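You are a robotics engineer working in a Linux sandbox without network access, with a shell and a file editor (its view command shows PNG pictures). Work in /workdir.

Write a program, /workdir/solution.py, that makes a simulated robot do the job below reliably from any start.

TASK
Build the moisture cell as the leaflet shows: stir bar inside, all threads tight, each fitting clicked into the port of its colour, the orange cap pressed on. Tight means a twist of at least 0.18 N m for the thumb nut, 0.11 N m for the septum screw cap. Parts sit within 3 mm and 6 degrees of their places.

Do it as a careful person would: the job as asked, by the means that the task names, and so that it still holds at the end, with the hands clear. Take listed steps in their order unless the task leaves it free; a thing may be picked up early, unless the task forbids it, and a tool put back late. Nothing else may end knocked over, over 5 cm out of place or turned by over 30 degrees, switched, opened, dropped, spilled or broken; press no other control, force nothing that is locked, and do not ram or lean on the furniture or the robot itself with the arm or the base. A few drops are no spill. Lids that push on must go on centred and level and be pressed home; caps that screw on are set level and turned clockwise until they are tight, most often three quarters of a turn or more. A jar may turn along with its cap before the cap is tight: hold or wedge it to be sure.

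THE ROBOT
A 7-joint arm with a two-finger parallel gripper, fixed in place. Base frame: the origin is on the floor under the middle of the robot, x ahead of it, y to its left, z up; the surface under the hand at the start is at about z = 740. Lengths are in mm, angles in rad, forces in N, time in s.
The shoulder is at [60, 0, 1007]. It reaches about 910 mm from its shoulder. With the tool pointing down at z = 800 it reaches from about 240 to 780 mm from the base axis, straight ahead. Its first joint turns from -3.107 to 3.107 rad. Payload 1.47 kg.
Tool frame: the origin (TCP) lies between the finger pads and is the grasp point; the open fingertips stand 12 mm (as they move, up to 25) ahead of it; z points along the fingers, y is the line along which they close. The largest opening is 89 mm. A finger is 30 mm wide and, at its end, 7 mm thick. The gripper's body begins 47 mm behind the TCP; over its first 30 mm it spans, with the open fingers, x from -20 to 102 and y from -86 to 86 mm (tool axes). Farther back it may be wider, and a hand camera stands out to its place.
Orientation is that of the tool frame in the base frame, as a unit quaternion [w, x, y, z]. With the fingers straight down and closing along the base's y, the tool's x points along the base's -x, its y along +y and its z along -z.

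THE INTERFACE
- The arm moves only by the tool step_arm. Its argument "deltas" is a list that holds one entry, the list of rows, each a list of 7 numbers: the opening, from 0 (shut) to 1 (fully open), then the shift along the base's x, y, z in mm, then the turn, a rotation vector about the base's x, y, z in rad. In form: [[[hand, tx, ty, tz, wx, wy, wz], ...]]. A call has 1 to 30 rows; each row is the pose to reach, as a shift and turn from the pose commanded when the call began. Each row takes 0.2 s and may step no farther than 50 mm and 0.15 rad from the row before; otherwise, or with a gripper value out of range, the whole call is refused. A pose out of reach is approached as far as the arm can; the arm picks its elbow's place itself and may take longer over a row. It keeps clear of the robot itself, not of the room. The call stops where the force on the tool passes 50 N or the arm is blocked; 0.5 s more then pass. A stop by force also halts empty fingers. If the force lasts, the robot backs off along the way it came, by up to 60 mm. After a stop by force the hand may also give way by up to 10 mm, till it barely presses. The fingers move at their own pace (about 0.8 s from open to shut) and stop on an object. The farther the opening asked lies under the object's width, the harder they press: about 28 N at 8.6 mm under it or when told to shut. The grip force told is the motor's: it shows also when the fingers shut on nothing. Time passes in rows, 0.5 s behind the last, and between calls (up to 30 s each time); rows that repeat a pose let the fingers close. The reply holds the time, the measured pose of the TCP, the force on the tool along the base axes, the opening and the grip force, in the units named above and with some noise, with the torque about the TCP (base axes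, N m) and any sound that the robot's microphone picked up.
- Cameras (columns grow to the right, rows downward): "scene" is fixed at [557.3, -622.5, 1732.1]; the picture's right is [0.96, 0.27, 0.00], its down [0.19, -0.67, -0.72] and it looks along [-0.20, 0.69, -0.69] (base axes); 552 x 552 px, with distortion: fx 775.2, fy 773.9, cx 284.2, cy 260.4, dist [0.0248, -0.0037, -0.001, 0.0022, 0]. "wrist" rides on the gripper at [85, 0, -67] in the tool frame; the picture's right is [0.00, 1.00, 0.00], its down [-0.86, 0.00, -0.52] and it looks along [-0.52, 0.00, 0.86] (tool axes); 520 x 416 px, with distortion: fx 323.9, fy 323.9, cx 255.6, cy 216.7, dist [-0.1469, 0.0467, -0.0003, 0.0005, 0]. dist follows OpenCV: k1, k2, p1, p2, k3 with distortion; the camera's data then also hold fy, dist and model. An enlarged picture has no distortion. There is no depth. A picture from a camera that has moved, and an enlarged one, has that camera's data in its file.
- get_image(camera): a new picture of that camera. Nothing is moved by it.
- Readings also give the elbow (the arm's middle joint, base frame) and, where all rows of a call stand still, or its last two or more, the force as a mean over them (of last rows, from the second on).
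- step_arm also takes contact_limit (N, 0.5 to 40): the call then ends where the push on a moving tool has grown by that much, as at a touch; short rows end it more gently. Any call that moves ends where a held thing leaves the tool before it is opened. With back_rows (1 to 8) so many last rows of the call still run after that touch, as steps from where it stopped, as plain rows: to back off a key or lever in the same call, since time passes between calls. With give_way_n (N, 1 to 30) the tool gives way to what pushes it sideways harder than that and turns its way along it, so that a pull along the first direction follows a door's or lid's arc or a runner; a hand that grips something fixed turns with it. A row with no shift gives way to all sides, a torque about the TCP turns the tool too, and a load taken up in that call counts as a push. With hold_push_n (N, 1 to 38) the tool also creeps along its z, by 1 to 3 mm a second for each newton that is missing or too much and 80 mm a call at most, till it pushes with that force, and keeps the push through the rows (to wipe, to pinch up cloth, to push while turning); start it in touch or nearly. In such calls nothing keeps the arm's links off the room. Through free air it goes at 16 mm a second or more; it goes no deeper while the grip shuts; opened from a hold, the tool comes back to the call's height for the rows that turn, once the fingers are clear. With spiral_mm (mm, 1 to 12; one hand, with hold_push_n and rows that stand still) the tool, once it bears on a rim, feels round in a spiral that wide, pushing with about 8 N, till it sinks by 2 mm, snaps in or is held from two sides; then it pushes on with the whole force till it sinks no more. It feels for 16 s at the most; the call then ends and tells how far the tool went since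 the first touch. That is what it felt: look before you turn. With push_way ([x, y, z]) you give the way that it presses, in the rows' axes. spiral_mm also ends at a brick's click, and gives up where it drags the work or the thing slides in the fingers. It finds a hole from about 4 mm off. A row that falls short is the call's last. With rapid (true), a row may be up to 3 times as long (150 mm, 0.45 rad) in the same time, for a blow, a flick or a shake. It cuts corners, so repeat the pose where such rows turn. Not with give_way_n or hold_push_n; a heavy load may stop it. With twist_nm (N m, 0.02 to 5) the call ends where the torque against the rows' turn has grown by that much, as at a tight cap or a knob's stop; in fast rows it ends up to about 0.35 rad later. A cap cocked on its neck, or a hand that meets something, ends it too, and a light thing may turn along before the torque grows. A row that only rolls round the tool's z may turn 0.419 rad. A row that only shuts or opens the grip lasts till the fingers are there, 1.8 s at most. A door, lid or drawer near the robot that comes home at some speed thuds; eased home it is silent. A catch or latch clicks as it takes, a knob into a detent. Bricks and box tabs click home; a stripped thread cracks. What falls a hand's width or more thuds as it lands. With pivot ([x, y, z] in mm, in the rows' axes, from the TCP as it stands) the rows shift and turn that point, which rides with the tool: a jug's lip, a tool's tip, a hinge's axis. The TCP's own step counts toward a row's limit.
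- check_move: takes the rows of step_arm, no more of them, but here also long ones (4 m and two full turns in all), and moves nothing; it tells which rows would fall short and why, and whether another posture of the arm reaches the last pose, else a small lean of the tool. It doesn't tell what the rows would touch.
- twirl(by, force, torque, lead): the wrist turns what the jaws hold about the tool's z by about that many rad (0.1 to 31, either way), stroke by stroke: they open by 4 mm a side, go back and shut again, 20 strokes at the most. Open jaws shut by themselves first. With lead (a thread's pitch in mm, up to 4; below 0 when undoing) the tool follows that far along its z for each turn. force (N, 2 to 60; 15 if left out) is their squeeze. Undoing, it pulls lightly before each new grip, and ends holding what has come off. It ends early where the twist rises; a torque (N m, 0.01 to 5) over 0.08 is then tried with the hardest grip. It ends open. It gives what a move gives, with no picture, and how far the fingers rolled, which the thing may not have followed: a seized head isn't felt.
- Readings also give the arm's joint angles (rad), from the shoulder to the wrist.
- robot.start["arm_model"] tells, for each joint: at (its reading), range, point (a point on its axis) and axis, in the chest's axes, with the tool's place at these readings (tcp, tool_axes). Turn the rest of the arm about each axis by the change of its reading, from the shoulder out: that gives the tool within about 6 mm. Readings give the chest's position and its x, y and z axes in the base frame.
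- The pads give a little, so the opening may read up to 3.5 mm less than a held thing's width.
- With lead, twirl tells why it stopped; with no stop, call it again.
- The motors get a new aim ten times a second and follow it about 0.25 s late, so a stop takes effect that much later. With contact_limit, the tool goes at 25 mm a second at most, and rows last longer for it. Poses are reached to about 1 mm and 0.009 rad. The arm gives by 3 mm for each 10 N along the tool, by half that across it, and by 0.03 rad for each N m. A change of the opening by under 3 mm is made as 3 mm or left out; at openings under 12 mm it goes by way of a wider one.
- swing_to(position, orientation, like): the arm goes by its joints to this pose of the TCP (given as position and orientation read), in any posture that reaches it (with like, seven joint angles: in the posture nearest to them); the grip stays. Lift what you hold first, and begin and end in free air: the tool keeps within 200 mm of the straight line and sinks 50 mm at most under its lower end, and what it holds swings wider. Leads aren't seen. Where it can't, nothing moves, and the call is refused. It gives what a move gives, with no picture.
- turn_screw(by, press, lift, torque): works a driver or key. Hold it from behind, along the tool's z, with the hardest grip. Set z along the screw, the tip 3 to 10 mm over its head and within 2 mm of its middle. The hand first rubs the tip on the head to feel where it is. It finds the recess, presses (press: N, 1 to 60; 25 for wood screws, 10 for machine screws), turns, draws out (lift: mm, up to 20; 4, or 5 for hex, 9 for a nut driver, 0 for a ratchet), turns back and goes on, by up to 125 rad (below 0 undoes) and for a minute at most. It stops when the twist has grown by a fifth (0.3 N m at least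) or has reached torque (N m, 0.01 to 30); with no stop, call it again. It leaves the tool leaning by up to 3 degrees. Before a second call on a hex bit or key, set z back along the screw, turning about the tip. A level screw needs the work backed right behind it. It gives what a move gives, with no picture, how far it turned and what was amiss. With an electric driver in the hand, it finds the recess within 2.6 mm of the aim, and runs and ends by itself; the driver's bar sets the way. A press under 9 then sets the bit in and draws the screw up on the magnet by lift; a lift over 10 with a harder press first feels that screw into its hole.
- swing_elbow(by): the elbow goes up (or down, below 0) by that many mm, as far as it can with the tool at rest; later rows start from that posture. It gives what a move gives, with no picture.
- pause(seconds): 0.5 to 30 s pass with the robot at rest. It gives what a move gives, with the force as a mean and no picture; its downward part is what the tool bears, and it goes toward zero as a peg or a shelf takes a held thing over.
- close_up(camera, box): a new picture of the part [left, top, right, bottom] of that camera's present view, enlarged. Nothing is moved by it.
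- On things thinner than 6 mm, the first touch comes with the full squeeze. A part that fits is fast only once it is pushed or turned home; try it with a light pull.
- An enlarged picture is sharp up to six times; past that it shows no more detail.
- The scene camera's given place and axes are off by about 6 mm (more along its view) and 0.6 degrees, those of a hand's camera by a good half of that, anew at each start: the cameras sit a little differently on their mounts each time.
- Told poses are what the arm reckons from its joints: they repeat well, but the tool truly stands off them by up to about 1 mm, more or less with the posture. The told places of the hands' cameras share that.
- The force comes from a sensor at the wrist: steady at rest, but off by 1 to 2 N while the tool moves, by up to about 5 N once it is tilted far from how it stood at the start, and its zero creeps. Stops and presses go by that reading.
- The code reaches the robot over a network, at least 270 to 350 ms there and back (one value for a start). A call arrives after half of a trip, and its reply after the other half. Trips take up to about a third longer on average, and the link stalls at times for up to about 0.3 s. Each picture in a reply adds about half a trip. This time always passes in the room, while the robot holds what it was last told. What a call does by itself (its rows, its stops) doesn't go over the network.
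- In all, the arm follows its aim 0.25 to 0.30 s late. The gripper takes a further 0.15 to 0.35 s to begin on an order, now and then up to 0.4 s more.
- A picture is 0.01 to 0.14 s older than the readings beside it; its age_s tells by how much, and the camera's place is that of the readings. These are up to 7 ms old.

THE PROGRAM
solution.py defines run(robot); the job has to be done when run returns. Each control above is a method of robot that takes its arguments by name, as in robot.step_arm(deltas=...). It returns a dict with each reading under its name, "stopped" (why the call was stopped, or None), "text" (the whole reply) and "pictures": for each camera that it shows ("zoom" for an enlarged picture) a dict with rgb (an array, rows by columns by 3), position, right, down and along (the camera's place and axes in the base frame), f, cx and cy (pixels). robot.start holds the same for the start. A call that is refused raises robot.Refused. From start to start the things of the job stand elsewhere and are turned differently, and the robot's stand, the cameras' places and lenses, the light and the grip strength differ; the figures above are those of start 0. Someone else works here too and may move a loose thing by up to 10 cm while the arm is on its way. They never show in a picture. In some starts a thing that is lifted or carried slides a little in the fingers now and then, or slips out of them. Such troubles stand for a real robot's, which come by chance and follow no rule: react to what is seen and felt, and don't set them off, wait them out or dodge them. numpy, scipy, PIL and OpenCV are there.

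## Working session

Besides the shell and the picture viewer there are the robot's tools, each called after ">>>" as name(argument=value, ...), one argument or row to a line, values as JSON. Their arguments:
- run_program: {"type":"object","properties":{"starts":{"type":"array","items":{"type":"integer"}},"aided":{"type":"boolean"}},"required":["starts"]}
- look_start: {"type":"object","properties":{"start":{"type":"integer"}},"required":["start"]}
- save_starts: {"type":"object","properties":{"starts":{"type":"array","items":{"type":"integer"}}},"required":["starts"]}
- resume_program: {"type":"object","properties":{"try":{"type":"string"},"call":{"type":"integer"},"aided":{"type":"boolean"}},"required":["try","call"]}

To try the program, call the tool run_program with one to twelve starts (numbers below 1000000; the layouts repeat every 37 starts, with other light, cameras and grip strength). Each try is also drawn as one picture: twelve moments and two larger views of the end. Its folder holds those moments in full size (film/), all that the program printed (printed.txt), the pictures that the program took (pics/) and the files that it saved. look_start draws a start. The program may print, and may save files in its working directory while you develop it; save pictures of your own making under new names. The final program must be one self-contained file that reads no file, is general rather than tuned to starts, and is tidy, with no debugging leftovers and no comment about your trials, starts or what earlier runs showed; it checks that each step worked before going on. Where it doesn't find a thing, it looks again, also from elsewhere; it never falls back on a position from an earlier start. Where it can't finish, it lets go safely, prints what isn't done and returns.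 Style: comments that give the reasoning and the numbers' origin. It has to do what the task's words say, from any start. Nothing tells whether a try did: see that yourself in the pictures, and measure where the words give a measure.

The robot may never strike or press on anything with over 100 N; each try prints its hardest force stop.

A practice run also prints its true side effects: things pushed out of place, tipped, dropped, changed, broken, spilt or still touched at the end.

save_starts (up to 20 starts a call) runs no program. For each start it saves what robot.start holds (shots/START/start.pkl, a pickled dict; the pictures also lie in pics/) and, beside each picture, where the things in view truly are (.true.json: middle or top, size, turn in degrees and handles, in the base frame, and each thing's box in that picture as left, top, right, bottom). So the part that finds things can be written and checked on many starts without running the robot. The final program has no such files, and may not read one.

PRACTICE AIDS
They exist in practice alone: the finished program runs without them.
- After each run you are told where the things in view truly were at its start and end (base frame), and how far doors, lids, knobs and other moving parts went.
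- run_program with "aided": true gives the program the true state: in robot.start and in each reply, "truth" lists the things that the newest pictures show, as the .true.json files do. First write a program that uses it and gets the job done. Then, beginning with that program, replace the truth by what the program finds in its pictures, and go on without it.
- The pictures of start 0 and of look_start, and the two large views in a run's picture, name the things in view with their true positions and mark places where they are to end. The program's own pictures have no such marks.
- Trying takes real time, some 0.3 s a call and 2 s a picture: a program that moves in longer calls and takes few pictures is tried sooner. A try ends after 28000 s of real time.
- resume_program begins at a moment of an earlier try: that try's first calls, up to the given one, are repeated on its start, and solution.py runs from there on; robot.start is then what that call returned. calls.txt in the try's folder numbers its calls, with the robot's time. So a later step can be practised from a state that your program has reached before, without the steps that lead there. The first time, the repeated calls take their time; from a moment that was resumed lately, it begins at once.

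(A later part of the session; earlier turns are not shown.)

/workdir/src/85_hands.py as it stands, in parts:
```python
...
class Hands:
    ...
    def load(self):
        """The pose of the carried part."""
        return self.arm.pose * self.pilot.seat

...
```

>>> run_program(
  starts=[21,23,58,60,59,61,63,65,57,62,64,66],
  aided=true,
)

```text
start 21: the program ran to its end; ended at 1557 s after 614 calls; force stops 0; side effects: none; picture: runs/035_start21/film.png
truly, at the start (base frame, mm): glass cell middle [269.0, 375.0, 776.0], turned 0.0 degrees; cell stir bar middle [419.0, 620.0, 744.0], turned 87.0 degrees; seal ring middle [124.0, 742.0, 746.0], turned 165.0 degrees; cell lid middle [410.0, 257.0, 754.0], turned -46.0 degrees; septum middle [390.0, 643.0, 748.0], turned -152.0 degrees; sieve cartridge middle [587.0, 300.0, 769.0], turned 136.0 degrees; thumb nut middle [562.0, 266.0, 748.0], turned -155.0 degrees; thumb nut middle [180.0, 476.0, 748.0], turned 160.0 degrees; septum screw cap middle [339.0, 543.0, 750.0], turned -148.0 degrees; platinum electrode middle [652.0, 262.0, 798.0], turned -39.0 degrees; dosing tip middle [729.0, 199.0, 795.0], turned -39.0 degrees; drain tube middle [691.0, 230.0, 795.0], turned -39.0 degrees; port stopper middle [630.0, 450.0, 748.0], turned 49.0 degrees; drying tube middle [643.0, 374.0, 750.0], turned -170.0 degrees; drying tube cap middle [839.0, 320.0, 753.0], turned 164.0 degrees; sieve stand middle [490.0, 151.0, 753.0], turned -45.0 degrees
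truly, at the end (base frame, mm): glass cell middle [480.0, 409.0, 811.0], turned -24.0 degrees; cell lid middle [479.0, 408.0, 864.0], turned -45.0 degrees; septum middle [479.0, 409.0, 879.0], turned -10.0 degrees; thumb nut middle [448.0, 468.0, 868.0], turned 114.0 degrees; thumb nut middle [539.0, 378.0, 868.0], turned 104.0 degrees; septum screw cap middle [479.0, 408.0, 880.0], turned -139.0 degrees; platinum electrode middle [466.0, 433.0, 862.0], turned 8.0 degrees; dosing tip middle [504.0, 396.0, 859.0], turned 73.0 degrees; drain tube middle [451.0, 404.0, 859.0], turned 103.0 degrees; port stopper middle [475.0, 381.0, 877.0], turned -90.0 degrees; drying tube middle [499.0, 428.0, 885.0], turned -73.0 degrees; drying tube cap middle [499.0, 428.0, 922.0], turned -69.0 degrees; moisture cell leaflet middle [667.0, 628.0, 873.0], turned -45.0 degrees; sieve stand middle [490.0, 151.0, 753.0], turned -45.0 degrees; septum stand middle [235.0, 532.0, 747.0], turned -45.0 degrees; electrode holder stand middle [690.0, 230.0, 772.0], turned -39.0 degrees
Trying again: the arm stopped on its way (the held thing left the tool; the commanded pose is now the measured one).
Trying again: the fingers did not close on the seal ring.
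The moisture cell is built.

start 23: the program ran to its end; ended at 1321 s after 530 calls; force stops 0; side effects: none; picture: runs/035_start23/film.png
truly, at the start (base frame, mm): glass cell middle [365.0, 623.0, 776.0], turned 60.0 degrees; cell stir bar middle [136.0, 515.0, 744.0], turned -177.0 degrees; seal ring middle [122.0, 666.0, 746.0], turned 113.0 degrees; cell lid middle [289.0, 387.0, 754.0], turned -140.0 degrees; septum middle [429.0, 362.0, 748.0], turned -140.0 degrees; sieve cartridge middle [687.0, 77.0, 769.0], turned -136.0 degrees; thumb nut middle [489.0, 268.0, 748.0], turned -14.0 degrees; thumb nut middle [573.0, 506.0, 748.0], turned -111.0 degrees; septum screw cap middle [25.0, 545.0, 750.0], turned 29.0 degrees; platinum electrode middle [672.0, 248.0, 798.0], turned -52.0 degrees; dosing tip middle [734.0, 170.0, 795.0], turned -52.0 degrees; drain tube middle [703.0, 209.0, 795.0], turned -52.0 degrees; port stopper middle [650.0, 51.0, 748.0], turned -12.0 degrees; drying tube middle [564.0, 308.0, 750.0], turned -72.0 degrees; drying tube cap middle [418.0, 184.0, 753.0], turned 3.0 degrees; sieve stand middle [490.0, 151.0, 753.0], turned -45.0 degrees
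truly, at the end (base frame, mm): glass cell middle [479.0, 408.0, 811.0], turned -42.0 degrees; cell lid middle [480.0, 409.0, 864.0], turned -45.0 degrees; septum middle [480.0, 409.0, 879.0], turned 68.0 degrees; thumb nut middle [448.0, 468.0, 868.0], turned 62.0 degrees; thumb nut middle [539.0, 378.0, 868.0], turned 69.0 degrees; septum screw cap middle [480.0, 409.0, 880.0], turned -28.0 degrees; platinum electrode middle [467.0, 434.0, 862.0], turned -107.0 degrees; dosing tip middle [505.0, 396.0, 859.0], turned 20.0 degrees; drain tube middle [452.0, 405.0, 859.0], turned 9.0 degrees; port stopper middle [476.0, 381.0, 877.0], turned -135.0 degrees; drying tube middle [500.0, 429.0, 885.0], turned -112.0 degrees; drying tube cap middle [500.0, 429.0, 922.0], turned -152.0 degrees; sieve stand middle [490.0, 151.0, 753.0], turned -45.0 degrees; septum stand middle [235.0, 532.0, 747.0], turned -45.0 degrees; moisture cell leaflet middle [696.0, 611.0, 873.0], turned -54.0 degrees; stopper stand middle [621.0, 168.0, 754.0], turned -45.0 degrees
The moisture cell is built.

start 58: the program ran to its end; ended at 1199 s after 466 calls; force stops 0; side effects: none; picture: runs/035_start58/film.png
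truly, at the start (base frame, mm): glass cell middle [269.0, 375.0, 776.0], turned 0.0 degrees; cell stir bar middle [419.0, 620.0, 744.0], turned 87.0 degrees; seal ring middle [124.0, 742.0, 746.0], turned 165.0 degrees; cell lid middle [410.0, 257.0, 754.0], turned -46.0 degrees; septum middle [390.0, 643.0, 748.0], turned -152.0 degrees; sieve cartridge middle [587.0, 300.0, 769.0], turned 136.0 degrees; thumb nut middle [562.0, 266.0, 748.0], turned -155.0 degrees; thumb nut middle [180.0, 476.0, 748.0], turned 160.0 degrees; septum screw cap middle [339.0, 543.0, 750.0], turned -148.0 degrees; platinum electrode middle [652.0, 262.0, 798.0], turned -39.0 degrees; dosing tip middle [729.0, 199.0, 795.0], turned -39.0 degrees; drain tube middle [691.0, 230.0, 795.0], turned -39.0 degrees; port stopper middle [630.0, 450.0, 748.0], turned 49.0 degrees; drying tube middle [643.0, 374.0, 750.0], turned -170.0 degrees; drying tube cap middle [839.0, 320.0, 753.0], turned 164.0 degrees; sieve stand middle [490.0, 151.0, 753.0], turned -45.0 degrees
truly, at the end (base frame, mm): cell lid middle [479.0, 409.0, 864.0], turned -45.0 degrees; septum middle [480.0, 409.0, 879.0], turned -14.0 degrees; thumb nut middle [539.0, 378.0, 868.0], turned -119.0 degrees; thumb nut middle [448.0, 468.0, 868.0], turned 63.0 degrees; septum screw cap middle [479.0, 409.0, 880.0], turned -97.0 degrees; platinum electrode middle [467.0, 434.0, 862.0], turned -147.0 degrees; dosing tip middle [504.0, 396.0, 859.0], turned 30.0 degrees; drain tube middle [452.0, 405.0, 859.0], turned -75.0 degrees; port stopper middle [475.0, 381.0, 878.0], turned -89.0 degrees; drying tube middle [499.0, 429.0, 885.0], turned -74.0 degrees; drying tube cap middle [499.0, 429.0, 922.0], turned -73.0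 degrees; moisture cell leaflet middle [667.0, 628.0, 873.0], turned -45.0 degrees; septum stand middle [235.0, 532.0, 747.0], turned -45.0 degrees; sieve stand middle [490.0, 151.0, 753.0], turned -45.0 degrees; electrode holder stand middle [690.0, 230.0, 772.0], turned -39.0 degrees; stopper stand middle [621.0, 168.0, 754.0], turned -45.0 degrees
The moisture cell is built.

start 60: the program ran to its end; ended at 1353 s after 516 calls; force stops 0; side effects: none; picture: runs/035_start60/film.png
truly, at the start (base frame, mm): glass cell middle [365.0, 623.0, 776.0], turned 60.0 degrees; cell stir bar middle [136.0, 515.0, 744.0], turned -177.0 degrees; seal ring middle [122.0, 666.0, 746.0], turned 113.0 degrees; cell lid middle [289.0, 387.0, 754.0], turned -140.0 degrees; septum middle [429.0, 362.0, 748.0], turned -140.0 degrees; sieve cartridge middle [687.0, 77.0, 769.0], turned -136.0 degrees; thumb nut middle [489.0, 268.0, 748.0], turned -14.0 degrees; thumb nut middle [573.0, 506.0, 748.0], turned -111.0 degrees; septum screw cap middle [25.0, 545.0, 750.0], turned 29.0 degrees; platinum electrode middle [672.0, 248.0, 798.0], turned -52.0 degrees; dosing tip middle [734.0, 170.0, 795.0], turned -52.0 degrees; drain tube middle [703.0, 209.0, 795.0], turned -52.0 degrees; port stopper middle [650.0, 51.0, 748.0], turned -12.0 degrees; drying tube middle [564.0, 308.0, 750.0], turned -72.0 degrees; drying tube cap middle [418.0, 184.0, 753.0], turned 3.0 degrees; septum stand middle [235.0, 532.0, 747.0], turned -45.0 degrees
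truly, at the end (base frame, mm): glass cell middle [479.0, 408.0, 811.0], turned -35.0 degrees; seal ring middle [480.0, 408.0, 844.0], turned 84.0 degrees; cell lid middle [480.0, 409.0, 864.0], turned -45.0 degrees; thumb nut middle [539.0, 378.0, 868.0], turned -98.0 degrees; thumb nut middle [448.0, 468.0, 868.0], turned 142.0 degrees; septum screw cap middle [480.0, 409.0, 880.0], turned 2.0 degrees; platinum electrode middle [468.0, 434.0, 862.0], turned -37.0 degrees; dosing tip middle [505.0, 396.0, 859.0], turned 20.0 degrees; drain tube middle [453.0, 404.0, 859.0], turned 53.0 degrees; port stopper middle [476.0, 381.0, 877.0], turned -96.0 degrees; drying tube middle [500.0, 428.0, 885.0], turned -116.0 degrees; drying tube cap middle [500.0, 428.0, 922.0], turned 34.0 degrees; sieve stand middle [490.0, 151.0, 753.0], turned -45.0 degrees; septum stand middle [235.0, 532.0, 747.0], turned -45.0 degrees; moisture cell leaflet middle [696.0, 611.0, 873.0], turned -54.0 degrees; stopper stand middle [621.0, 168.0, 754.0], turned -45.0 degrees
The moisture cell is built.

start 59: the program ran to its end; ended at 1199 s after 433 calls; force stops 0; side effects: none; picture: runs/035_start59/film.png
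truly, at the start (base frame, mm): glass cell middle [39.0, 570.0, 776.0], turned 35.0 degrees; cell stir bar middle [177.0, 676.0, 744.0], turned 9.0 degrees; seal ring middle [318.0, 634.0, 746.0], turned -57.0 degrees; cell lid middle [371.0, 237.0, 754.0], turned 33.0 degrees; septum middle [459.0, 550.0, 748.0], turned 49.0 degrees; sieve cartridge middle [494.0, 72.0, 769.0], turned 85.0 degrees; thumb nut middle [275.0, 326.0, 748.0], turned 62.0 degrees; thumb nut middle [306.0, 385.0, 748.0], turned 95.0 degrees; septum screw cap middle [364.0, 506.0, 750.0], turned 9.0 degrees; platinum electrode middle [606.0, 238.0, 798.0], turned -39.0 degrees; dosing tip middle [683.0, 175.0, 795.0], turned -39.0 degrees; drain tube middle [644.0, 206.0, 795.0], turned -39.0 degrees; port stopper middle [501.0, 223.0, 748.0], turned 97.0 degrees; drying tube middle [707.0, 269.0, 750.0], turned 166.0 degrees; drying tube cap middle [535.0, -5.0, 753.0], turned 64.0 degrees; sieve stand middle [455.0, 115.0, 753.0], turned -45.0 degrees
truly, at the end (base frame, mm): glass cell middle [445.0, 374.0, 811.0], turned -155.0 degrees; cell stir bar middle [445.0, 376.0, 783.0], turned -129.0 degrees; cell lid middle [444.0, 374.0, 864.0], turned -45.0 degrees; septum middle [444.0, 374.0, 879.0], turned 24.0 degrees; thumb nut middle [503.0, 342.0, 868.0], turned 11.0 degrees; thumb nut middle [413.0, 433.0, 868.0], turned -16.0 degrees; septum screw cap middle [444.0, 374.0, 880.0], turned -148.0 degrees; platinum electrode middle [431.0, 398.0, 862.0], turned -137.0 degrees; dosing tip middle [469.0, 361.0, 859.0], turned 58.0 degrees; drain tube middle [417.0, 369.0, 859.0], turned 84.0 degrees; port stopper middle [440.0, 346.0, 878.0], turned -74.0 degrees; drying tube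 middle [464.0, 393.0, 886.0], turned 13.0 degrees; drying tube cap middle [464.0, 393.0, 922.0], turned -38.0 degrees; sieve stand middle [455.0, 115.0, 753.0], turned -45.0 degrees; septum stand middle [200.0, 497.0, 747.0], turned -45.0 degrees; moisture cell leaflet middle [608.0, 621.0, 873.0], turned -43.0 degrees
The moisture cell is built.

start 61: the program ran to its end; ended at 1330 s after 528 calls; force stops 0; side effects: none; picture: runs/035_start61/film.png
truly, at the start (base frame, mm): glass cell middle [619.0, 315.0, 776.0], turned 74.0 degrees; cell stir bar middle [403.0, 257.0, 744.0], turned 2.0 degrees; seal ring middle [508.0, 506.0, 746.0], turned 38.0 degrees; cell lid middle [372.0, 79.0, 754.0], turned -99.0 degrees; septum middle [659.0, 232.0, 748.0], turned -105.0 degrees; sieve cartridge middle [625.0, 83.0, 769.0], turned -167.0 degrees; thumb nut middle [598.0, 155.0, 748.0], turned -144.0 degrees; thumb nut middle [325.0, 273.0, 748.0], turned 95.0 degrees; septum screw cap middle [363.0, 387.0, 750.0], turned 163.0 degrees; platinum electrode middle [612.0, -174.0, 798.0], turned -98.0 degrees; dosing tip middle [598.0, -273.0, 795.0], turned -98.0 degrees; drain tube middle [605.0, -223.0, 795.0], turned -98.0 degrees; port stopper middle [368.0, -244.0, 748.0], turned 102.0 degrees; drying tube middle [317.0, -39.0, 750.0], turned 36.0 degrees; drying tube cap middle [555.0, -78.0, 753.0], turned 30.0 degrees; stopper stand middle [458.0, -220.0, 754.0], turned -90.0 degrees
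truly, at the end (base frame, mm): glass cell middle [529.0, 50.0, 811.0], turned 55.0 degrees; seal ring middle [528.0, 50.0, 844.0], turned -97.0 degrees; cell lid middle [529.0, 50.0, 864.0], turned -90.0 degrees; thumb nut middle [548.0, -14.0, 868.0], turned -54.0 degrees; thumb nut middle [548.0, 114.0, 868.0], turned 46.0 degrees; septum screw cap middle [529.0, 50.0, 880.0], turned 115.0 degrees; platinum electrode middle [538.0, 77.0, 862.0], turned -63.0 degrees; dosing tip middle [538.0, 24.0, 859.0], turned 130.0 degrees; drain tube middle [506.0, 67.0, 859.0], turned 38.0 degrees; port stopper middle [506.0, 34.0, 877.0], turned -120.0 degrees; drying tube middle [557.0, 50.0, 885.0], turned -90.0 degrees; drying tube cap middle [557.0, 50.0, 922.0], turned 128.0 degrees; septum stand middle [445.0, 311.0, 747.0], turned -88.0 degrees; sieve stand middle [353.0, -140.0, 753.0], turned -90.0 degrees; moisture cell leaflet middle [830.0, 134.0, 873.0], turned -91.0 degrees; stopper stand middle [458.0, -220.0, 754.0], turned -90.0 degrees
Trying again: the fingers met something on their way to the stir bar.
Trying again: the fingers met something on their way to the stir bar.
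Trying again: the fingers did not close on the septum screw cap.
The moisture cell is built.

start 63: the program ran to its end; ended at 1324 s after 506 calls; force stops 0; side effects: none; picture: runs/035_start63/film.png
truly, at the start (base frame, mm): glass cell middle [305.0, 552.0, 776.0], turned -145.0 degrees; cell stir bar middle [211.0, 407.0, 744.0], turned 61.0 degrees; seal ring middle [393.0, 732.0, 746.0], turned 140.0 degrees; cell lid middle [285.0, 313.0, 754.0], turned -55.0 degrees; septum middle [143.0, 611.0, 748.0], turned -170.0 degrees; sieve cartridge middle [748.0, 102.0, 769.0], turned -36.0 degrees; thumb nut middle [436.0, 216.0, 748.0], turned -170.0 degrees; septum screw cap middle [513.0, 486.0, 750.0], turned 138.0 degrees; platinum electrode middle [593.0, 256.0, 798.0], turned -41.0 degrees; dosing tip middle [668.0, 189.0, 795.0], turned -41.0 degrees; drain tube middle [630.0, 223.0, 795.0], turned -41.0 degrees; port stopper middle [582.0, 43.0, 748.0], turned -5.0 degrees; drying tube middle [778.0, 191.0, 750.0], turned -137.0 degrees; drying tube cap middle [673.0, 277.0, 753.0], turned -7.0 degrees; sieve stand middle [455.0, 115.0, 753.0], turned -45.0 degrees; stopper stand middle [585.0, 133.0, 754.0], turned -45.0 degrees
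truly, at the end (base frame, mm): cell lid middle [445.0, 374.0, 864.0], turned -45.0 degrees; thumb nut middle [503.0, 342.0, 868.0], turned -16.0 degrees; thumb nut middle [413.0, 433.0, 868.0], turned -156.0 degrees; septum screw cap middle [445.0, 374.0, 880.0], turned 100.0 degrees; platinum electrode middle [432.0, 399.0, 862.0], turned -13.0 degrees; dosing tip middle [470.0, 361.0, 859.0], turned 174.0 degrees; drain tube middle [417.0, 370.0, 859.0], turned 76.0 degrees; port stopper middle [440.0, 346.0, 877.0], turned -89.0 degrees; drying tube middle [465.0, 394.0, 885.0], turned -3.0 degrees; drying tube cap middle [465.0, 394.0, 922.0], turned -80.0 degrees; electrode holder stand middle [630.0, 222.0, 772.0], turned -41.0 degrees; moisture cell leaflet middle [696.0, 514.0, 873.0], turned -41.0 degrees; septum stand middle [200.0, 497.0, 747.0], turned -45.0 degrees; sieve stand middle [455.0, 115.0, 753.0], turned -45.0 degrees; stopper stand middle [585.0, 133.0, 754.0], turned -45.0 degrees
Trying again: the arm stopped on its way (the held thing left the tool; the commanded pose is now the measured one).
The moisture cell is built.

start 65: the program ran to its end; ended at 1165 s after 443 calls; force stops 0; side effects: none; picture: runs/035_start65/film.png
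truly, at the start (base frame, mm): glass cell middle [595.0, 202.0, 776.0], turned 96.0 degrees; cell stir bar middle [288.0, 306.0, 744.0], turned 129.0 degrees; seal ring middle [515.0, 356.0, 746.0], turned 94.0 degrees; cell lid middle [319.0, -39.0, 754.0], turned -103.0 degrees; septum middle [526.0, 277.0, 748.0], turned -138.0 degrees; sieve cartridge middle [383.0, -154.0, 769.0], turned 52.0 degrees; thumb nut middle [262.0, 128.0, 748.0], turned 180.0 degrees; thumb nut middle [542.0, 95.0, 748.0], turned -58.0 degrees; septum screw cap middle [448.0, 113.0, 750.0], turned -137.0 degrees; platinum electrode middle [497.0, -294.0, 798.0], turned -74.0 degrees; dosing tip middle [524.0, -390.0, 795.0], turned -74.0 degrees; drain tube middle [510.0, -342.0, 795.0], turned -74.0 degrees; port stopper middle [599.0, -345.0, 748.0], turned 89.0 degrees; drying tube middle [287.0, -147.0, 750.0], turned -17.0 degrees; drying tube cap middle [303.0, -358.0, 753.0], turned 26.0 degrees; septum stand middle [393.0, 210.0, 747.0], turned -90.0 degrees
truly, at the end (base frame, mm): cell lid middle [478.0, -49.0, 864.0], turned -90.0 degrees; septum middle [478.0, -49.0, 879.0], turned 117.0 degrees; thumb nut middle [498.0, -114.0, 868.0], turned 119.0 degrees; thumb nut middle [498.0, 14.0, 868.0], turned -42.0 degrees; septum screw cap middle [478.0, -49.0, 880.0], turned -170.0 degrees; platinum electrode middle [486.0, -23.0, 862.0], turned 90.0 degrees; dosing tip middle [486.0, -76.0, 859.0], turned -157.0 degrees; drain tube middle [455.0, -33.0, 859.0], turned 173.0 degrees; port stopper middle [455.0, -66.0, 878.0], turned -120.0 degrees; drying tube middle [506.0, -49.0, 885.0], turned 91.0 degrees; drying tube cap middle [506.0, -49.0, 922.0], turned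 78.0 degrees; septum stand middle [393.0, 210.0, 747.0], turned -90.0 degrees; sieve stand middle [303.0, -240.0, 753.0], turned -90.0 degrees; moisture cell leaflet middle [771.0, -143.0, 873.0], turned -81.0 degrees; stopper stand middle [408.0, -320.0, 754.0], turned -90.0 degrees; electrode holder stand middle [510.0, -342.0, 772.0], turned -74.0 degrees
The moisture cell is built.

start 57: the program ran to its end; ended at 1255 s after 495 calls; force stops 0; side effects: none; picture: runs/035_start57/film.png
truly, at the start (base frame, mm): glass cell middle [240.0, 587.0, 776.0], turned -105.0 degrees; cell stir bar middle [205.0, 516.0, 744.0], turned 63.0 degrees; seal ring middle [139.0, 757.0, 746.0], turned -156.0 degrees; cell lid middle [244.0, 292.0, 754.0], turned 131.0 degrees; septum middle [194.0, 457.0, 748.0], turned 24.0 degrees; sieve cartridge middle [368.0, 212.0, 769.0], turned -53.0 degrees; thumb nut middle [20.0, 485.0, 748.0], turned -177.0 degrees; thumb nut middle [-99.0, 638.0, 748.0], turned -167.0 degrees; septum screw cap middle [31.0, 639.0, 750.0], turned 101.0 degrees; platinum electrode middle [525.0, 262.0, 798.0], turned -45.0 degrees; dosing tip middle [596.0, 192.0, 795.0], turned -45.0 degrees; drain tube middle [560.0, 227.0, 795.0], turned -45.0 degrees; port stopper middle [593.0, 310.0, 748.0], turned 47.0 degrees; drying tube middle [514.0, 111.0, 750.0], turned -145.0 degrees; drying tube cap middle [479.0, 331.0, 753.0], turned -76.0 degrees; septum stand middle [94.0, 532.0, 747.0], turned -45.0 degrees
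truly, at the end (base frame, mm): glass cell middle [338.0, 408.0, 811.0], turned -123.0 degrees; cell lid middle [338.0, 409.0, 864.0], turned -45.0 degrees; thumb nut middle [307.0, 468.0, 868.0], turned 160.0 degrees; thumb nut middle [397.0, 378.0, 868.0], turned 130.0 degrees; septum screw cap middle [338.0, 409.0, 880.0], turned 57.0 degrees; platinum electrode middle [326.0, 434.0, 862.0], turned 131.0 degrees; dosing tip middle [363.0, 397.0, 859.0], turned -43.0 degrees; drain tube middle [311.0, 405.0, 859.0], turned -137.0 degrees; port stopper middle [334.0, 382.0, 878.0], turned -93.0 degrees; drying tube middle [358.0, 429.0, 885.0], turned 137.0 degrees; drying tube cap middle [358.0, 429.0, 922.0], turned -10.0 degrees; moisture cell leaflet middle [492.0, 651.0, 873.0], turned -55.0 degrees; septum stand middle [94.0, 532.0, 747.0], turned -45.0 degrees; sieve stand middle [349.0, 151.0, 753.0], turned -45.0 degrees; stopper stand middle [446.0, 158.0, 754.0], turned -44.0 degrees; electrode holder stand middle [559.0, 226.0, 772.0], turned -45.0 degrees
The moisture cell is built.

start 62: the program ran to its end; ended at 1151 s after 435 calls; force stops 0; side effects: none; picture: runs/035_start62/film.png
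truly, at the start (base frame, mm): glass cell middle [506.0, 55.0, 776.0], turned 85.0 degrees; cell stir bar middle [271.0, 119.0, 744.0], turned 169.0 degrees; seal ring middle [537.0, 220.0, 746.0], turned -157.0 degrees; cell lid middle [329.0, -146.0, 754.0], turned 14.0 degrees; septum middle [292.0, 70.0, 748.0], turned 41.0 degrees; sieve cartridge middle [599.0, -162.0, 769.0], turned 43.0 degrees; thumb nut middle [339.0, 24.0, 748.0], turned 97.0 degrees; thumb nut middle [620.0, 69.0, 748.0], turned 41.0 degrees; septum screw cap middle [294.0, 190.0, 750.0], turned -152.0 degrees; platinum electrode middle [563.0, -278.0, 798.0], turned -109.0 degrees; dosing tip middle [531.0, -373.0, 795.0], turned -109.0 degrees; drain tube middle [547.0, -326.0, 795.0], turned -109.0 degrees; port stopper middle [316.0, -49.0, 748.0], turned -14.0 degrees; drying tube middle [242.0, -276.0, 751.0], turned 120.0 degrees; drying tube cap middle [308.0, -353.0, 753.0], turned 124.0 degrees; sieve stand middle [304.0, -282.0, 753.0], turned -92.0 degrees
truly, at the end (base frame, mm): glass cell middle [478.0, -100.0, 811.0], turned 67.0 degrees; seal ring middle [477.0, -100.0, 844.0], turned 173.0 degrees; cell lid middle [479.0, -100.0, 864.0], turned -90.0 degrees; septum middle [479.0, -101.0, 879.0], turned 177.0 degrees; thumb nut middle [498.0, -164.0, 868.0], turned -136.0 degrees; thumb nut middle [498.0, -36.0, 868.0], turned 61.0 degrees; septum screw cap middle [479.0, -100.0, 880.0], turned -42.0 degrees; platinum electrode middle [488.0, -74.0, 862.0], turned -95.0 degrees; dosing tip middle [488.0, -127.0, 859.0], turned 92.0 degrees; drain tube middle [456.0, -84.0, 859.0], turned 7.0 degrees; port stopper middle [456.0, -117.0, 877.0], turned -150.0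 degrees; drying tube middle [507.0, -100.0, 885.0], turned 14.0 degrees; drying tube cap middle [507.0, -100.0, 922.0], turned 174.0 degrees; electrode holder stand middle [546.0, -325.0, 772.0], turned -108.0 degrees; sieve stand middle [304.0, -282.0, 753.0], turned -92.0 degrees; septum stand middle [393.0, 160.0, 747.0], turned -90.0 degrees
The moisture cell is built.

start 64: the program ran to its end; ended at 1347 s after 503 calls; force stops 0; side effects: none; picture: runs/035_start64/film.png
truly, at the start (base frame, mm): glass cell middle [230.0, 554.0, 776.0], turned -141.0 degrees; cell stir bar middle [10.0, 492.0, 744.0], turned -26.0 degrees; seal ring middle [142.0, 712.0, 746.0], turned -148.0 degrees; cell lid middle [199.0, 328.0, 754.0], turned -48.0 degrees; septum middle [-52.0, 480.0, 748.0], turned -100.0 degrees; sieve cartridge middle [316.0, 331.0, 769.0], turned -80.0 degrees; thumb nut middle [54.0, 435.0, 748.0], turned -43.0 degrees; thumb nut middle [415.0, 476.0, 748.0], turned -102.0 degrees; septum screw cap middle [347.0, 571.0, 750.0], turned 77.0 degrees; platinum electrode middle [586.0, 211.0, 798.0], turned -56.0 degrees; dosing tip middle [641.0, 128.0, 795.0], turned -56.0 degrees; drain tube middle [613.0, 169.0, 795.0], turned -56.0 degrees; port stopper middle [661.0, 258.0, 748.0], turned 79.0 degrees; drying tube middle [433.0, 65.0, 751.0], turned -133.0 degrees; drying tube cap middle [524.0, 261.0, 753.0], turned 153.0 degrees; septum stand middle [129.0, 497.0, 747.0], turned -45.0 degrees
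truly, at the end (base frame, mm): glass cell middle [374.0, 374.0, 811.0], turned -163.0 degrees; cell stir bar middle [374.0, 375.0, 783.0], turned 45.0 degrees; seal ring middle [374.0, 375.0, 844.0], turned -178.0 degrees; cell lid middle [373.0, 374.0, 864.0], turned -45.0 degrees; septum middle [373.0, 374.0, 879.0], turned -150.0 degrees; thumb nut middle [433.0, 342.0, 868.0], turned -103.0 degrees; thumb nut middle [342.0, 433.0, 868.0], turned -78.0 degrees; septum screw cap middle [373.0, 374.0, 880.0], turned 49.0 degrees; platinum electrode middle [360.0, 399.0, 862.0], turned 17.0 degrees; dosing tip middle [398.0, 361.0, 859.0], turned -143.0 degrees; drain tube middle [345.0, 370.0, 859.0], turned 109.0 degrees; port stopper middle [368.0, 347.0, 877.0], turned -116.0 degrees; drying tube middle [393.0, 394.0, 885.0], turned -139.0 degrees; drying tube cap middle [393.0, 394.0, 922.0], turned -179.0 degrees; stopper stand middle [457.0, 181.0, 754.0], turned -39.0 degrees; moisture cell leaflet middle [503.0, 642.0, 873.0], turned -36.0 degrees
Trying again: the arm stopped on its way (the held thing left the tool; the commanded pose is now the measured one).
The moisture cell is built.

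start 66: the program ran to its end; ended at 1314 s after 502 calls; force stops 0; side effects: none; picture: runs/035_start66/film.png
truly, at the start (base frame, mm): glass cell middle [384.0, 450.0, 776.0], turned 37.0 degrees; cell stir bar middle [594.0, 353.0, 744.0], turned -121.0 degrees; seal ring middle [354.0, 740.0, 746.0], turned -172.0 degrees; cell lid middle [406.0, 206.0, 754.0], turned 149.0 degrees; septum middle [244.0, 519.0, 748.0], turned -72.0 degrees; sieve cartridge middle [567.0, 155.0, 769.0], turned 175.0 degrees; thumb nut middle [508.0, 446.0, 748.0], turned 63.0 degrees; thumb nut middle [453.0, 402.0, 748.0], turned 98.0 degrees; septum screw cap middle [224.0, 336.0, 750.0], turned -89.0 degrees; platinum electrode middle [666.0, 244.0, 798.0], turned -72.0 degrees; dosing tip middle [697.0, 149.0, 795.0], turned -72.0 degrees; drain tube middle [682.0, 196.0, 795.0], turned -72.0 degrees; port stopper middle [608.0, 394.0, 748.0], turned 59.0 degrees; drying tube middle [679.0, 313.0, 750.0], turned -62.0 degrees; drying tube cap middle [749.0, -62.0, 753.0], turned -122.0 degrees; sieve stand middle [525.0, 45.0, 753.0], turned -45.0 degrees
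truly, at the end (base frame, mm): glass cell middle [514.0, 302.0, 811.0], turned 12.0 degrees; cell lid middle [516.0, 303.0, 864.0], turned -45.0 degrees; septum middle [516.0, 303.0, 879.0], turned -116.0 degrees; thumb nut middle [484.0, 362.0, 868.0], turned -149.0 degrees; thumb nut middle [574.0, 272.0, 868.0], turned -28.0 degrees; septum screw cap middle [516.0, 303.0, 880.0], turned -136.0 degrees; platinum electrode middle [503.0, 328.0, 862.0], turned 109.0 degrees; dosing tip middle [541.0, 291.0, 859.0], turned -80.0 degrees; drain tube middle [488.0, 299.0, 859.0], turned -176.0 degrees; port stopper middle [511.0, 276.0, 877.0], turned -26.0 degrees; drying tube middle [535.0, 323.0, 885.0], turned -46.0 degrees; drying tube cap middle [535.0, 323.0, 922.0], turned 32.0 degrees; electrode holder stand middle [681.0, 196.0, 772.0], turned -72.0 degrees; moisture cell leaflet middle [673.0, 536.0, 873.0], turned -44.0 degrees; sieve stand middle [525.0, 45.0, 753.0], turned -45.0 degrees; septum stand middle [271.0, 426.0, 747.0], turned -45.0 degrees
The moisture cell is built.
```

```bash
cd /workdir/runs; ls | tail -13; cat /tmp/d_c.txt | sed 's/HIT load\/glass[^;]*;\?//g; s/HIT hand\/glass[^;]*;\?//g' | grep -v " ok [0-9]* calls [0-9]*s |\( *park[^;]*;\)* *$" | cut -c1-240; wc -l /tmp/d_c.txt; pgrep -fa t65
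```

```text
034_start21
035_start21
035_start23
035_start57
035_start58
035_start59
035_start60
035_start61
035_start62
035_start63
035_start64
035_start65
035_start66
4 30 ok 288 calls 77s |    HIT hand/septum screw cap in dosing tip -0.3;  
Trying again: the fingers can not get at the stir bar.
5 31 ok 376 calls 335s | park stir bar; drag [752.58 173.22 765.48] [ 0.  0. -1.] [ 13.57 -26.75   0.  ]; drag [802.59 101.56 767.77] [ 0.18  0.09 -0.98] [-13.57  26.75   0.  ]; drag [746.34 170.05 765.48] [ 0.  0. -1.] [ 13.57 -26.75   0. 
7 33 ok 299 calls 80s |   park drying tube;  HIT hand/septum screw cap in dosing tip -0.3;  park port stopper; 
9 35 ok 309 calls 72s | park port stopper; park stir bar;    HIT hand/septum screw cap in dosing tip -0.3;  HIT hand/septum screw cap in electrode -0.3; 
12 37 ok 317 calls 73s | park drying tube;    HIT hand/septum screw cap in dosing tip -0.3;  HIT hand/septum screw cap in electrode -0.3; park port stopper; 
4 43 ok 295 calls 57s | park drying tube;    HIT hand/septum screw cap in dosing tip -0.3;  
7 46 ok 271 calls 45s |    HIT hand/septum screw cap in dosing tip -0.3;  
9 48 ok 284 calls 46s |    HIT hand/septum screw cap in dosing tip -0.3;  HIT hand/septum screw cap in electrode -0.3; 
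12 50 ok 305 calls 77s |   park septum screw cap; SHORT septum screw cap by 6;  HIT hand/septum screw cap in dosing tip -0.3;  HIT hand/septum screw cap in electrode -0.3; 
4 56 ok 344 calls 81s | park stir bar;   park thumb nut; park thumb nut;  HIT hand/septum screw cap in dosing tip -0.3;  park port stopper; 
7 59 ok 308 calls 54s | park port stopper;   park thumb nut;  HIT hand/septum screw cap in dosing tip -0.3;  
9 61 ok 286 calls 67s |    HIT hand/septum screw cap in dosing tip -0.3;  HIT hand/septum screw cap in electrode -0.3; park port stopper; 
12 63 ok 300 calls 69s | park sieve cartridge;    HIT hand/septum screw cap in dosing tip -0.3;  HIT hand/septum screw cap in electrode -0.3; 
4 69 ok 279 calls 33s |    HIT hand/septum screw cap in dosing tip -0.3;  
7 72 ok 294 calls 48s |    HIT hand/septum screw cap in dosing tip -0.3;  park port stopper; 
9 74 ok 313 calls 80s | park septum;   park thumb nut;  HIT hand/septum screw cap in dosing tip -0.3;  HIT hand/septum screw cap in electrode -0.3; 
12 76 ok 296 calls 70s |    HIT hand/septum screw cap in dosing tip -0.3;  HIT hand/septum screw cap in electrode -0.3; park port stopper; 
55 /tmp/d_c.txt
```

```bash
cd /workdir/runs; for s in 21 61; do echo == $s; grep -n "^#" 035_start$s/log.txt | grep -i "TROUBLE\|fallen\|flipped\|inspect\|DONE\|park" | cut -c1-170 | head -60; done
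```

```text
== 21
51:# inspect glass cell [2.02 4.46 0.  ] 0.64 0.45
56:# inspect glass cell [-0.18  0.45  0.  ] 0.59 0.43
65:# TROUBLE the arm stopped on its way (the held thing left the tool; the commanded pose is now the measured one)
79:# fallen glass cell 0.1 (array([256.32, 371.18, 779.13]), array([-0.64, -0.65,  0.4 ]))
87:# fallen glass cell 0.0 None
113:# fallen glass cell 0.12 (array([254.78, 392.68, 779.13]), array([-0.69, -0.6 ,  0.4 ]))
148:# fallen glass cell 0.48 (array([266.29, 402.76, 779.13]), array([-0.92,  0.03,  0.4 ]))
154:# flipped glass cell 0.52 0.42 (0.2187250852584839, 0.24645040929317472)
155:# inspect glass cell [ 0.17 -0.21  0.  ] 0.52 0.42
184:# DONE glass cell
189:# flipped stir bar 0.84 0.6 (0.8439046144485474, 0.598344087600708)
190:# inspect stir bar [-0.36 -0.69  0.  ] 0.84 0.6
216:# DONE stir bar
222:# inspect seal ring [-0.29  0.23  0.  ] 0.89 0.74
228:# TROUBLE the fingers did not close on the seal ring
242:# fallen seal ring 0.74 (array([169.76, 808.77, 745.9 ]), array([0., 0., 1.]))
248:# park seal ring
253:# inspect seal ring [0.61 1.22 0.  ] 0.56 0.7
283:# inspect seal ring [1.03 0.37 0.  ] 0.53 0.7
317:# DONE seal ring
323:# inspect lid [0.61 0.46 0.  ] 0.84 0.71
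348:# DONE lid
354:# inspect thumb nut [-0.54  0.51  0.  ] 0.93 0.62
386:# DONE thumb nut
392:# inspect thumb nut [0.85 0.44 0.  ] 0.95 0.75
421:# DONE thumb nut
428:# inspect septum [ 0.26 -0.3   0.  ] 0.87 0.66
455:# DONE septum
461:# inspect septum screw cap [0.35 0.38 0.  ] 0.85 0.58
489:# DONE septum screw cap
491:# park drying tube
496:# flipped drying tube 0.71 0.6 (0.26016780734062195, 0.04751553013920784)
497:# inspect drying tube [-0.45  0.61  0.  ] 0.71 0.6
520:# flipped drying tube 0.72 0.64 (0.22599832713603973, 0.0824686661362648)
521:# inspect drying tube [ 1.81 -1.13  0.  ] 0.72 0.64
559:# DONE drying tube
566:# inspect sieve cartridge [0.17 0.45 0.  ] 0.89 0.72
593:# DONE sieve cartridge
599:# inspect orange cap [0.29 0.89 0.  ] 0.84 0.8
637:# DONE orange cap
642:# inspect dosing tip [-0.04  0.01  0.  ] 0.9 0.7
694:# DONE dosing tip
699:# inspect electrode [ 0.06 -0.05  0.  ] 0.85 0.56
737:# DONE electrode
739:# park port stopper
744:# flipped port stopper 0.48 0.47 (0.8825910687446594, 0.7214362621307373)
745:# inspect port stopper [42.13 49.88  0.  ] 0.88 0.72
751:# flipped port stopper 0.87 0.71 (0.4409298300743103, 0.34324032068252563)
752:# inspect port stopper [0.06 0.31 0.  ] 0.87 0.71
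775:# flipped port stopper 0.77 0.72 (0.22148914635181427, 0.24456144869327545)
776:# inspect port stopper [-2.37  1.48  0.  ] 0.77 0.72
816:# DONE port stopper
821:# inspect drain tube [-0.48  0.36  0.  ] 0.91 0.62
857:# DONE drain tube
== 61
69:# inspect glass cell [-0.57  0.4   0.  ] 0.52 0.44
97:# DONE glass cell
104:# flipped stir bar 0.85 0.49 (0.8500000238418579, 0.48948657512664795)
105:# inspect stir bar [-0.3   0.46  0.  ] 0.85 0.49
108:# TROUBLE the fingers met something on their way to the stir bar
121:# fallen stir bar 0.58 (array([403.8 , 257.53, 742.57]), array([ 0.04, -1.  ,  0.  ]))
130:# flipped stir bar 0.79 0.77 (0.7941314578056335, 0.769239068031311)
131:# inspect stir bar [-0.23  0.45  0.  ] 0.79 0.77
135:# TROUBLE the fingers met something on their way to the stir bar
148:# fallen stir bar 0.61 (array([404.19, 257.66, 742.57]), array([ 0.03, -1.  ,  0.  ]))
157:# flipped stir bar 0.86 0.43 (0.855782687664032, 0.4267275333404541)
158:# inspect stir bar [-1.    1.13  0.  ] 0.86 0.43
185:# DONE stir bar
192:# inspect seal ring [-0.02 -1.19  0.  ] 0.9 0.73
227:# DONE seal ring
233:# inspect lid [0.04 0.07 0.  ] 0.83 0.75
259:# DONE lid
265:# inspect thumb nut [-0.74 -0.1   0.  ] 0.99 0.72
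296:# DONE thumb nut
298:# park thumb nut
303:# inspect thumb nut [-0.12 -0.58  0.  ] 0.98 0.67
327:# inspect thumb nut [ 1.09 -0.48  0.  ] 0.96 0.7
360:# DONE thumb nut
366:# inspect septum [-1.    1.01  0.  ] 0.99 0.78
391:# DONE septum
397:# inspect septum screw cap [-0.41 -0.04  0.  ] 0.82 0.58
402:# TROUBLE the fingers did not close on the septum screw cap
415:# fallen septum screw cap 0.55 (array([320.53, 333.21, 748.82]), array([0., 0., 1.]))
424:# inspect septum screw cap [-1.72 -0.45  0.  ] 0.88 0.58
451:# DONE septum screw cap
458:# flipped drying tube 0.71 0.63 (0.27158260345458984, 0.08225485682487488)
459:# inspect drying tube [0.7  0.23 0.  ] 0.71 0.63
496:# DONE drying tube
502:# inspect sieve cartridge [-0.68  0.15  0.  ] 0.97 0.74
527:# DONE sieve cartridge
533:# inspect orange cap [-0.29  1.08  0.  ] 0.78 0.78
565:# DONE orange cap
571:# inspect dosing tip [-0.32  0.87  0.  ] 0.89 0.71
606:# DONE dosing tip
611:# inspect electrode [-0.55  0.38  0.  ] 0.86 0.63
651:# DONE electrode
657:# flipped port stopper 0.85 0.75 (0.5263391733169556, 0.498799204826355)
658:# inspect port stopper [0.47 1.   0.  ] 0.85 0.75
713:# DONE port stopper
719:# inspect drain tube [-0.45  0.45  0.  ] 0.91 0.59
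756:# DONE drain tube
```

```bash
cd /workdir/runs; sed -n '100,110p;128,136p;155,164p' 035_start61/log.txt | cut -c1-260; python - <<'EOF'
import pickle,glob
for d in sorted(glob.glob('/workdir/runs/03[15]_start*')):
    try: S=pickle.load(open(d+'/state_00.pkl','rb')); print(d[-12:],round(S['level'],2),S['poses'][0][0][0].round(1))
    except Exception as e: print(d,e)
EOF
```

```text
67 step_arm (1, array([ 0.17,  0.  ,  0.  , 15.  ,  0.  ,  0.  ,  0.  ]), {}) t 157.1 p [528.8, 51.3, 904.9] F [-0.3, -0.2, -0.3] T [0.04, -0.04, 0.0] w 14.8 0.0 3.9s
68 swing_to {} t 159.5 p [404.8, 245.9, 896.5] F [-0.1, 0.0, 0.1] T [0.01, -0.02, -0.01] w 14.8 0.2 q [0.518, -0.122, 0.035, 2.423, 0.253, 0.756, 1.916] dq 0.04 7.0s
69 swing_to {} t 161.6 p [403.5, 246.6, 825.9] F [-0.1, -0.1, 0.4] T [0.02, -0.02, 0.0] w 14.8 0.1 q [0.527, 0.035, 0.047, 2.487, 0.333, 0.541, 1.833] dq 0.05 6.6s
70 close_up None
# flipped stir bar 0.85 0.49 (0.8500000238418579, 0.48948657512664795)
# inspect stir bar [-0.3   0.46  0.  ] 0.85 0.49
71 step_arm (1, array([  0.17,  -0.2 ,   6.33, -29.02,  -0.  ,  -0.  ,   0.01]), {}) t 163.4 p [403.8, 253.1, 797.7] F [-0.2, 0.1, 0.3] T [-0.01, -0.04, -0.01] w 14.8 0.1 4.8s
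72 step_arm (7, array([  0.17,  -0.  ,  -0.  , -30.82,   0.  ,   0.  ,   0.  ]), {'contact_limit': 4.0}) t 166.0 p [404.2, 252.9, 771.3] F [-0.3, 0.3, 0.9] T [-0.01, 0.0, 0.0] w 14.8 0.2 stopped in row 7: the force on the tool changed by as much as was asked; 
# TROUBLE the fingers met something on their way to the stir bar
73 step_arm (4, array([  0.17,   0.  ,   0.  , 117.27,   0.  ,   0.  ,   0.  ]), {}) t 167.6 p [403.4, 252.2, 888.1] F [0.0, 0.0, 0.1] T [0.01, -0.01, 0.0] w 14.8 0.2 7.2s
74 step_arm (2, array([1., 0., 0., 0., 0., 0., 0.]), {}) t 169.9 p [403.8, 252.4, 888.5] F [-0.05, 0.0, 0.01] T [-0.04, -0.01, 0.0] w 88.7 0.0 5.7s
87 swing_to {} t 197.9 p [403.7, 246.5, 826.1] F [-0.2, -0.1, 0.1] T [0.03, -0.01, 0.0] w 15.2 0.0 q [0.469, 0.037, 0.103, 2.484, 0.323, 0.548, -1.312] dq 0.10 6.5s
88 close_up None
# flipped stir bar 0.79 0.77 (0.7941314578056335, 0.769239068031311)
# inspect stir bar [-0.23  0.45  0.  ] 0.79 0.77
89 step_arm (1, array([  0.17,  -0.  ,   6.15, -29.22,   0.  ,  -0.  ,  -0.01]), {}) t 199.7 p [404.9, 252.2, 797.2] F [0.0, -0.2, 0.3] T [0.03, -0.01, 0.0] w 15.2 0.1 4.3s
90 step_arm (1, array([ 0.17, -0.58,  0.2 , -0.17,  0.  ,  0.  ,  0.  ]), {}) t 200.8 p [404.0, 253.1, 797.1] F [0.3, -0.2, 0.0] T [0.04, 0.05, 0.01] w 15.2 0.1 4.2s
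91 step_arm (7, array([  0.17,  -0.  ,  -0.  , -30.22,   0.  ,   0.  ,   0.  ]), {'contact_limit': 4.0}) t 203.3 p [404.2, 252.4, 771.2] F [-0.1, -0.3, 0.3] T [0.05, -0.02, 0.0] w 15.2 0.1 stopped in row 7: the force on the tool changed by as much as was asked
# TROUBLE the fingers met something on their way to the stir bar
92 step_arm (4, array([  0.17,   0.  ,   0.  , 117.37,   0.  ,   0.  ,   0.  ]), {}) t 205.1 p [403.9, 252.3, 888.8] F [0.0, -0.2, 0.2] T [0.04, 0.0, 0.0] w 15.2 0.0 6.0s
106 swing_to {} t 237.6 p [404.8, 239.6, 826.3] F [0.5, 0.3, 0.2] T [-0.03, 0.06, 0.03] w 15.6 0.0 q [0.401, 0.016, 0.112, 2.532, 0.745, 0.525, 1.407] dq 0.11 15.2s
107 close_up None
# flipped stir bar 0.86 0.43 (0.855782687664032, 0.4267275333404541)
# inspect stir bar [-1.    1.13  0.  ] 0.86 0.43
108 step_arm (2, array([  0.17,  -1.46,  13.21, -27.83,  -0.  ,   0.  ,   0.  ]), {}) t 239.7 p [403.0, 253.4, 798.2] F [0.3, 0.0, 0.4] T [0.0, 0.04, 0.02] w 15.6 0.0 4.7s
109 step_arm (6, array([  0.17,  -0.  ,  -0.  , -29.73,   0.  ,   0.  ,   0.  ]), {'contact_limit': 4.0}) t 241.7 p [403.4, 253.0, 769.2] F [-0.4, 0.2, 1.3] T [-0.02, -0.01, -0.01] w 15.2 0.1 6.3s
110 step_arm (2, array([0., 0., 0., 0., 0., 0., 0.]), {}) t 243.4 p [403.4, 253.0, 769.2] F [0.11, 0.35, 0.56] T [-0.01, 0.04, 0.02] w 7.6 27.9 6.6s
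111 close_up None
# in hand [1.44 0.42 0.92] [-0.    0.11 -0.  ] 0.59
112 step_arm (2, array([ 0.,  0.,  0., 45.,  0.,  0.,  0.]), {}) t 245.4 p [402.9, 252.9, 813.8] F [0.6, 0.1, -0.4] T [0.03, 0.07, 0.02] w 7.6 27.1 7.0s
031_start149 740.71 [427.7 199.8 741.2]
031_start151 740.47 [480.3 408.6 741. ]
031_start152 739.56 [479.5 337.6 740.1]
031_start155 739.68 [514.1 303.2 740.2]
031_start158 740.25 [479.5 265.5 740.8]
031_start161 739.07 [373.8 373.3 739.6]
031_start163 739.62 [443.9 373.8 740.1]
031_start166 739.88 [ 478.2 -149.   740.4]
031_start191 739.89 [444.2 443.7 740.4]
031_start197 739.47 [515.3 372.4 740. ]
031_start228 739.16 [444.2 444.1 739.7]
031_start238 740.2 [444.  443.6 740.7]
/035_start21 739.9 [479.6 408.3 740.4]
/035_start23 740.05 [479.2 407.9 740.5]
/035_start57 739.22 [338.9 409.3 739.7]
/035_start58 740.06 [479.7 408.5 740.6]
/035_start59 738.38 [445.4 373.2 738.9]
/035_start60 739.46 [479.8 408.4 740. ]
/035_start61 738.57 [528.8  50.  739.1]
/035_start62 739.89 [ 477.5 -100.2  740.4]
/035_start63 740.14 [444.9 373.5 740.6]
/035_start64 739.65 [373.2 373.7 740.1]
/035_start65 739.85 [477.3 -49.8 740.4]
/035_start66 739.51 [515.6 302.7 740. ]
```

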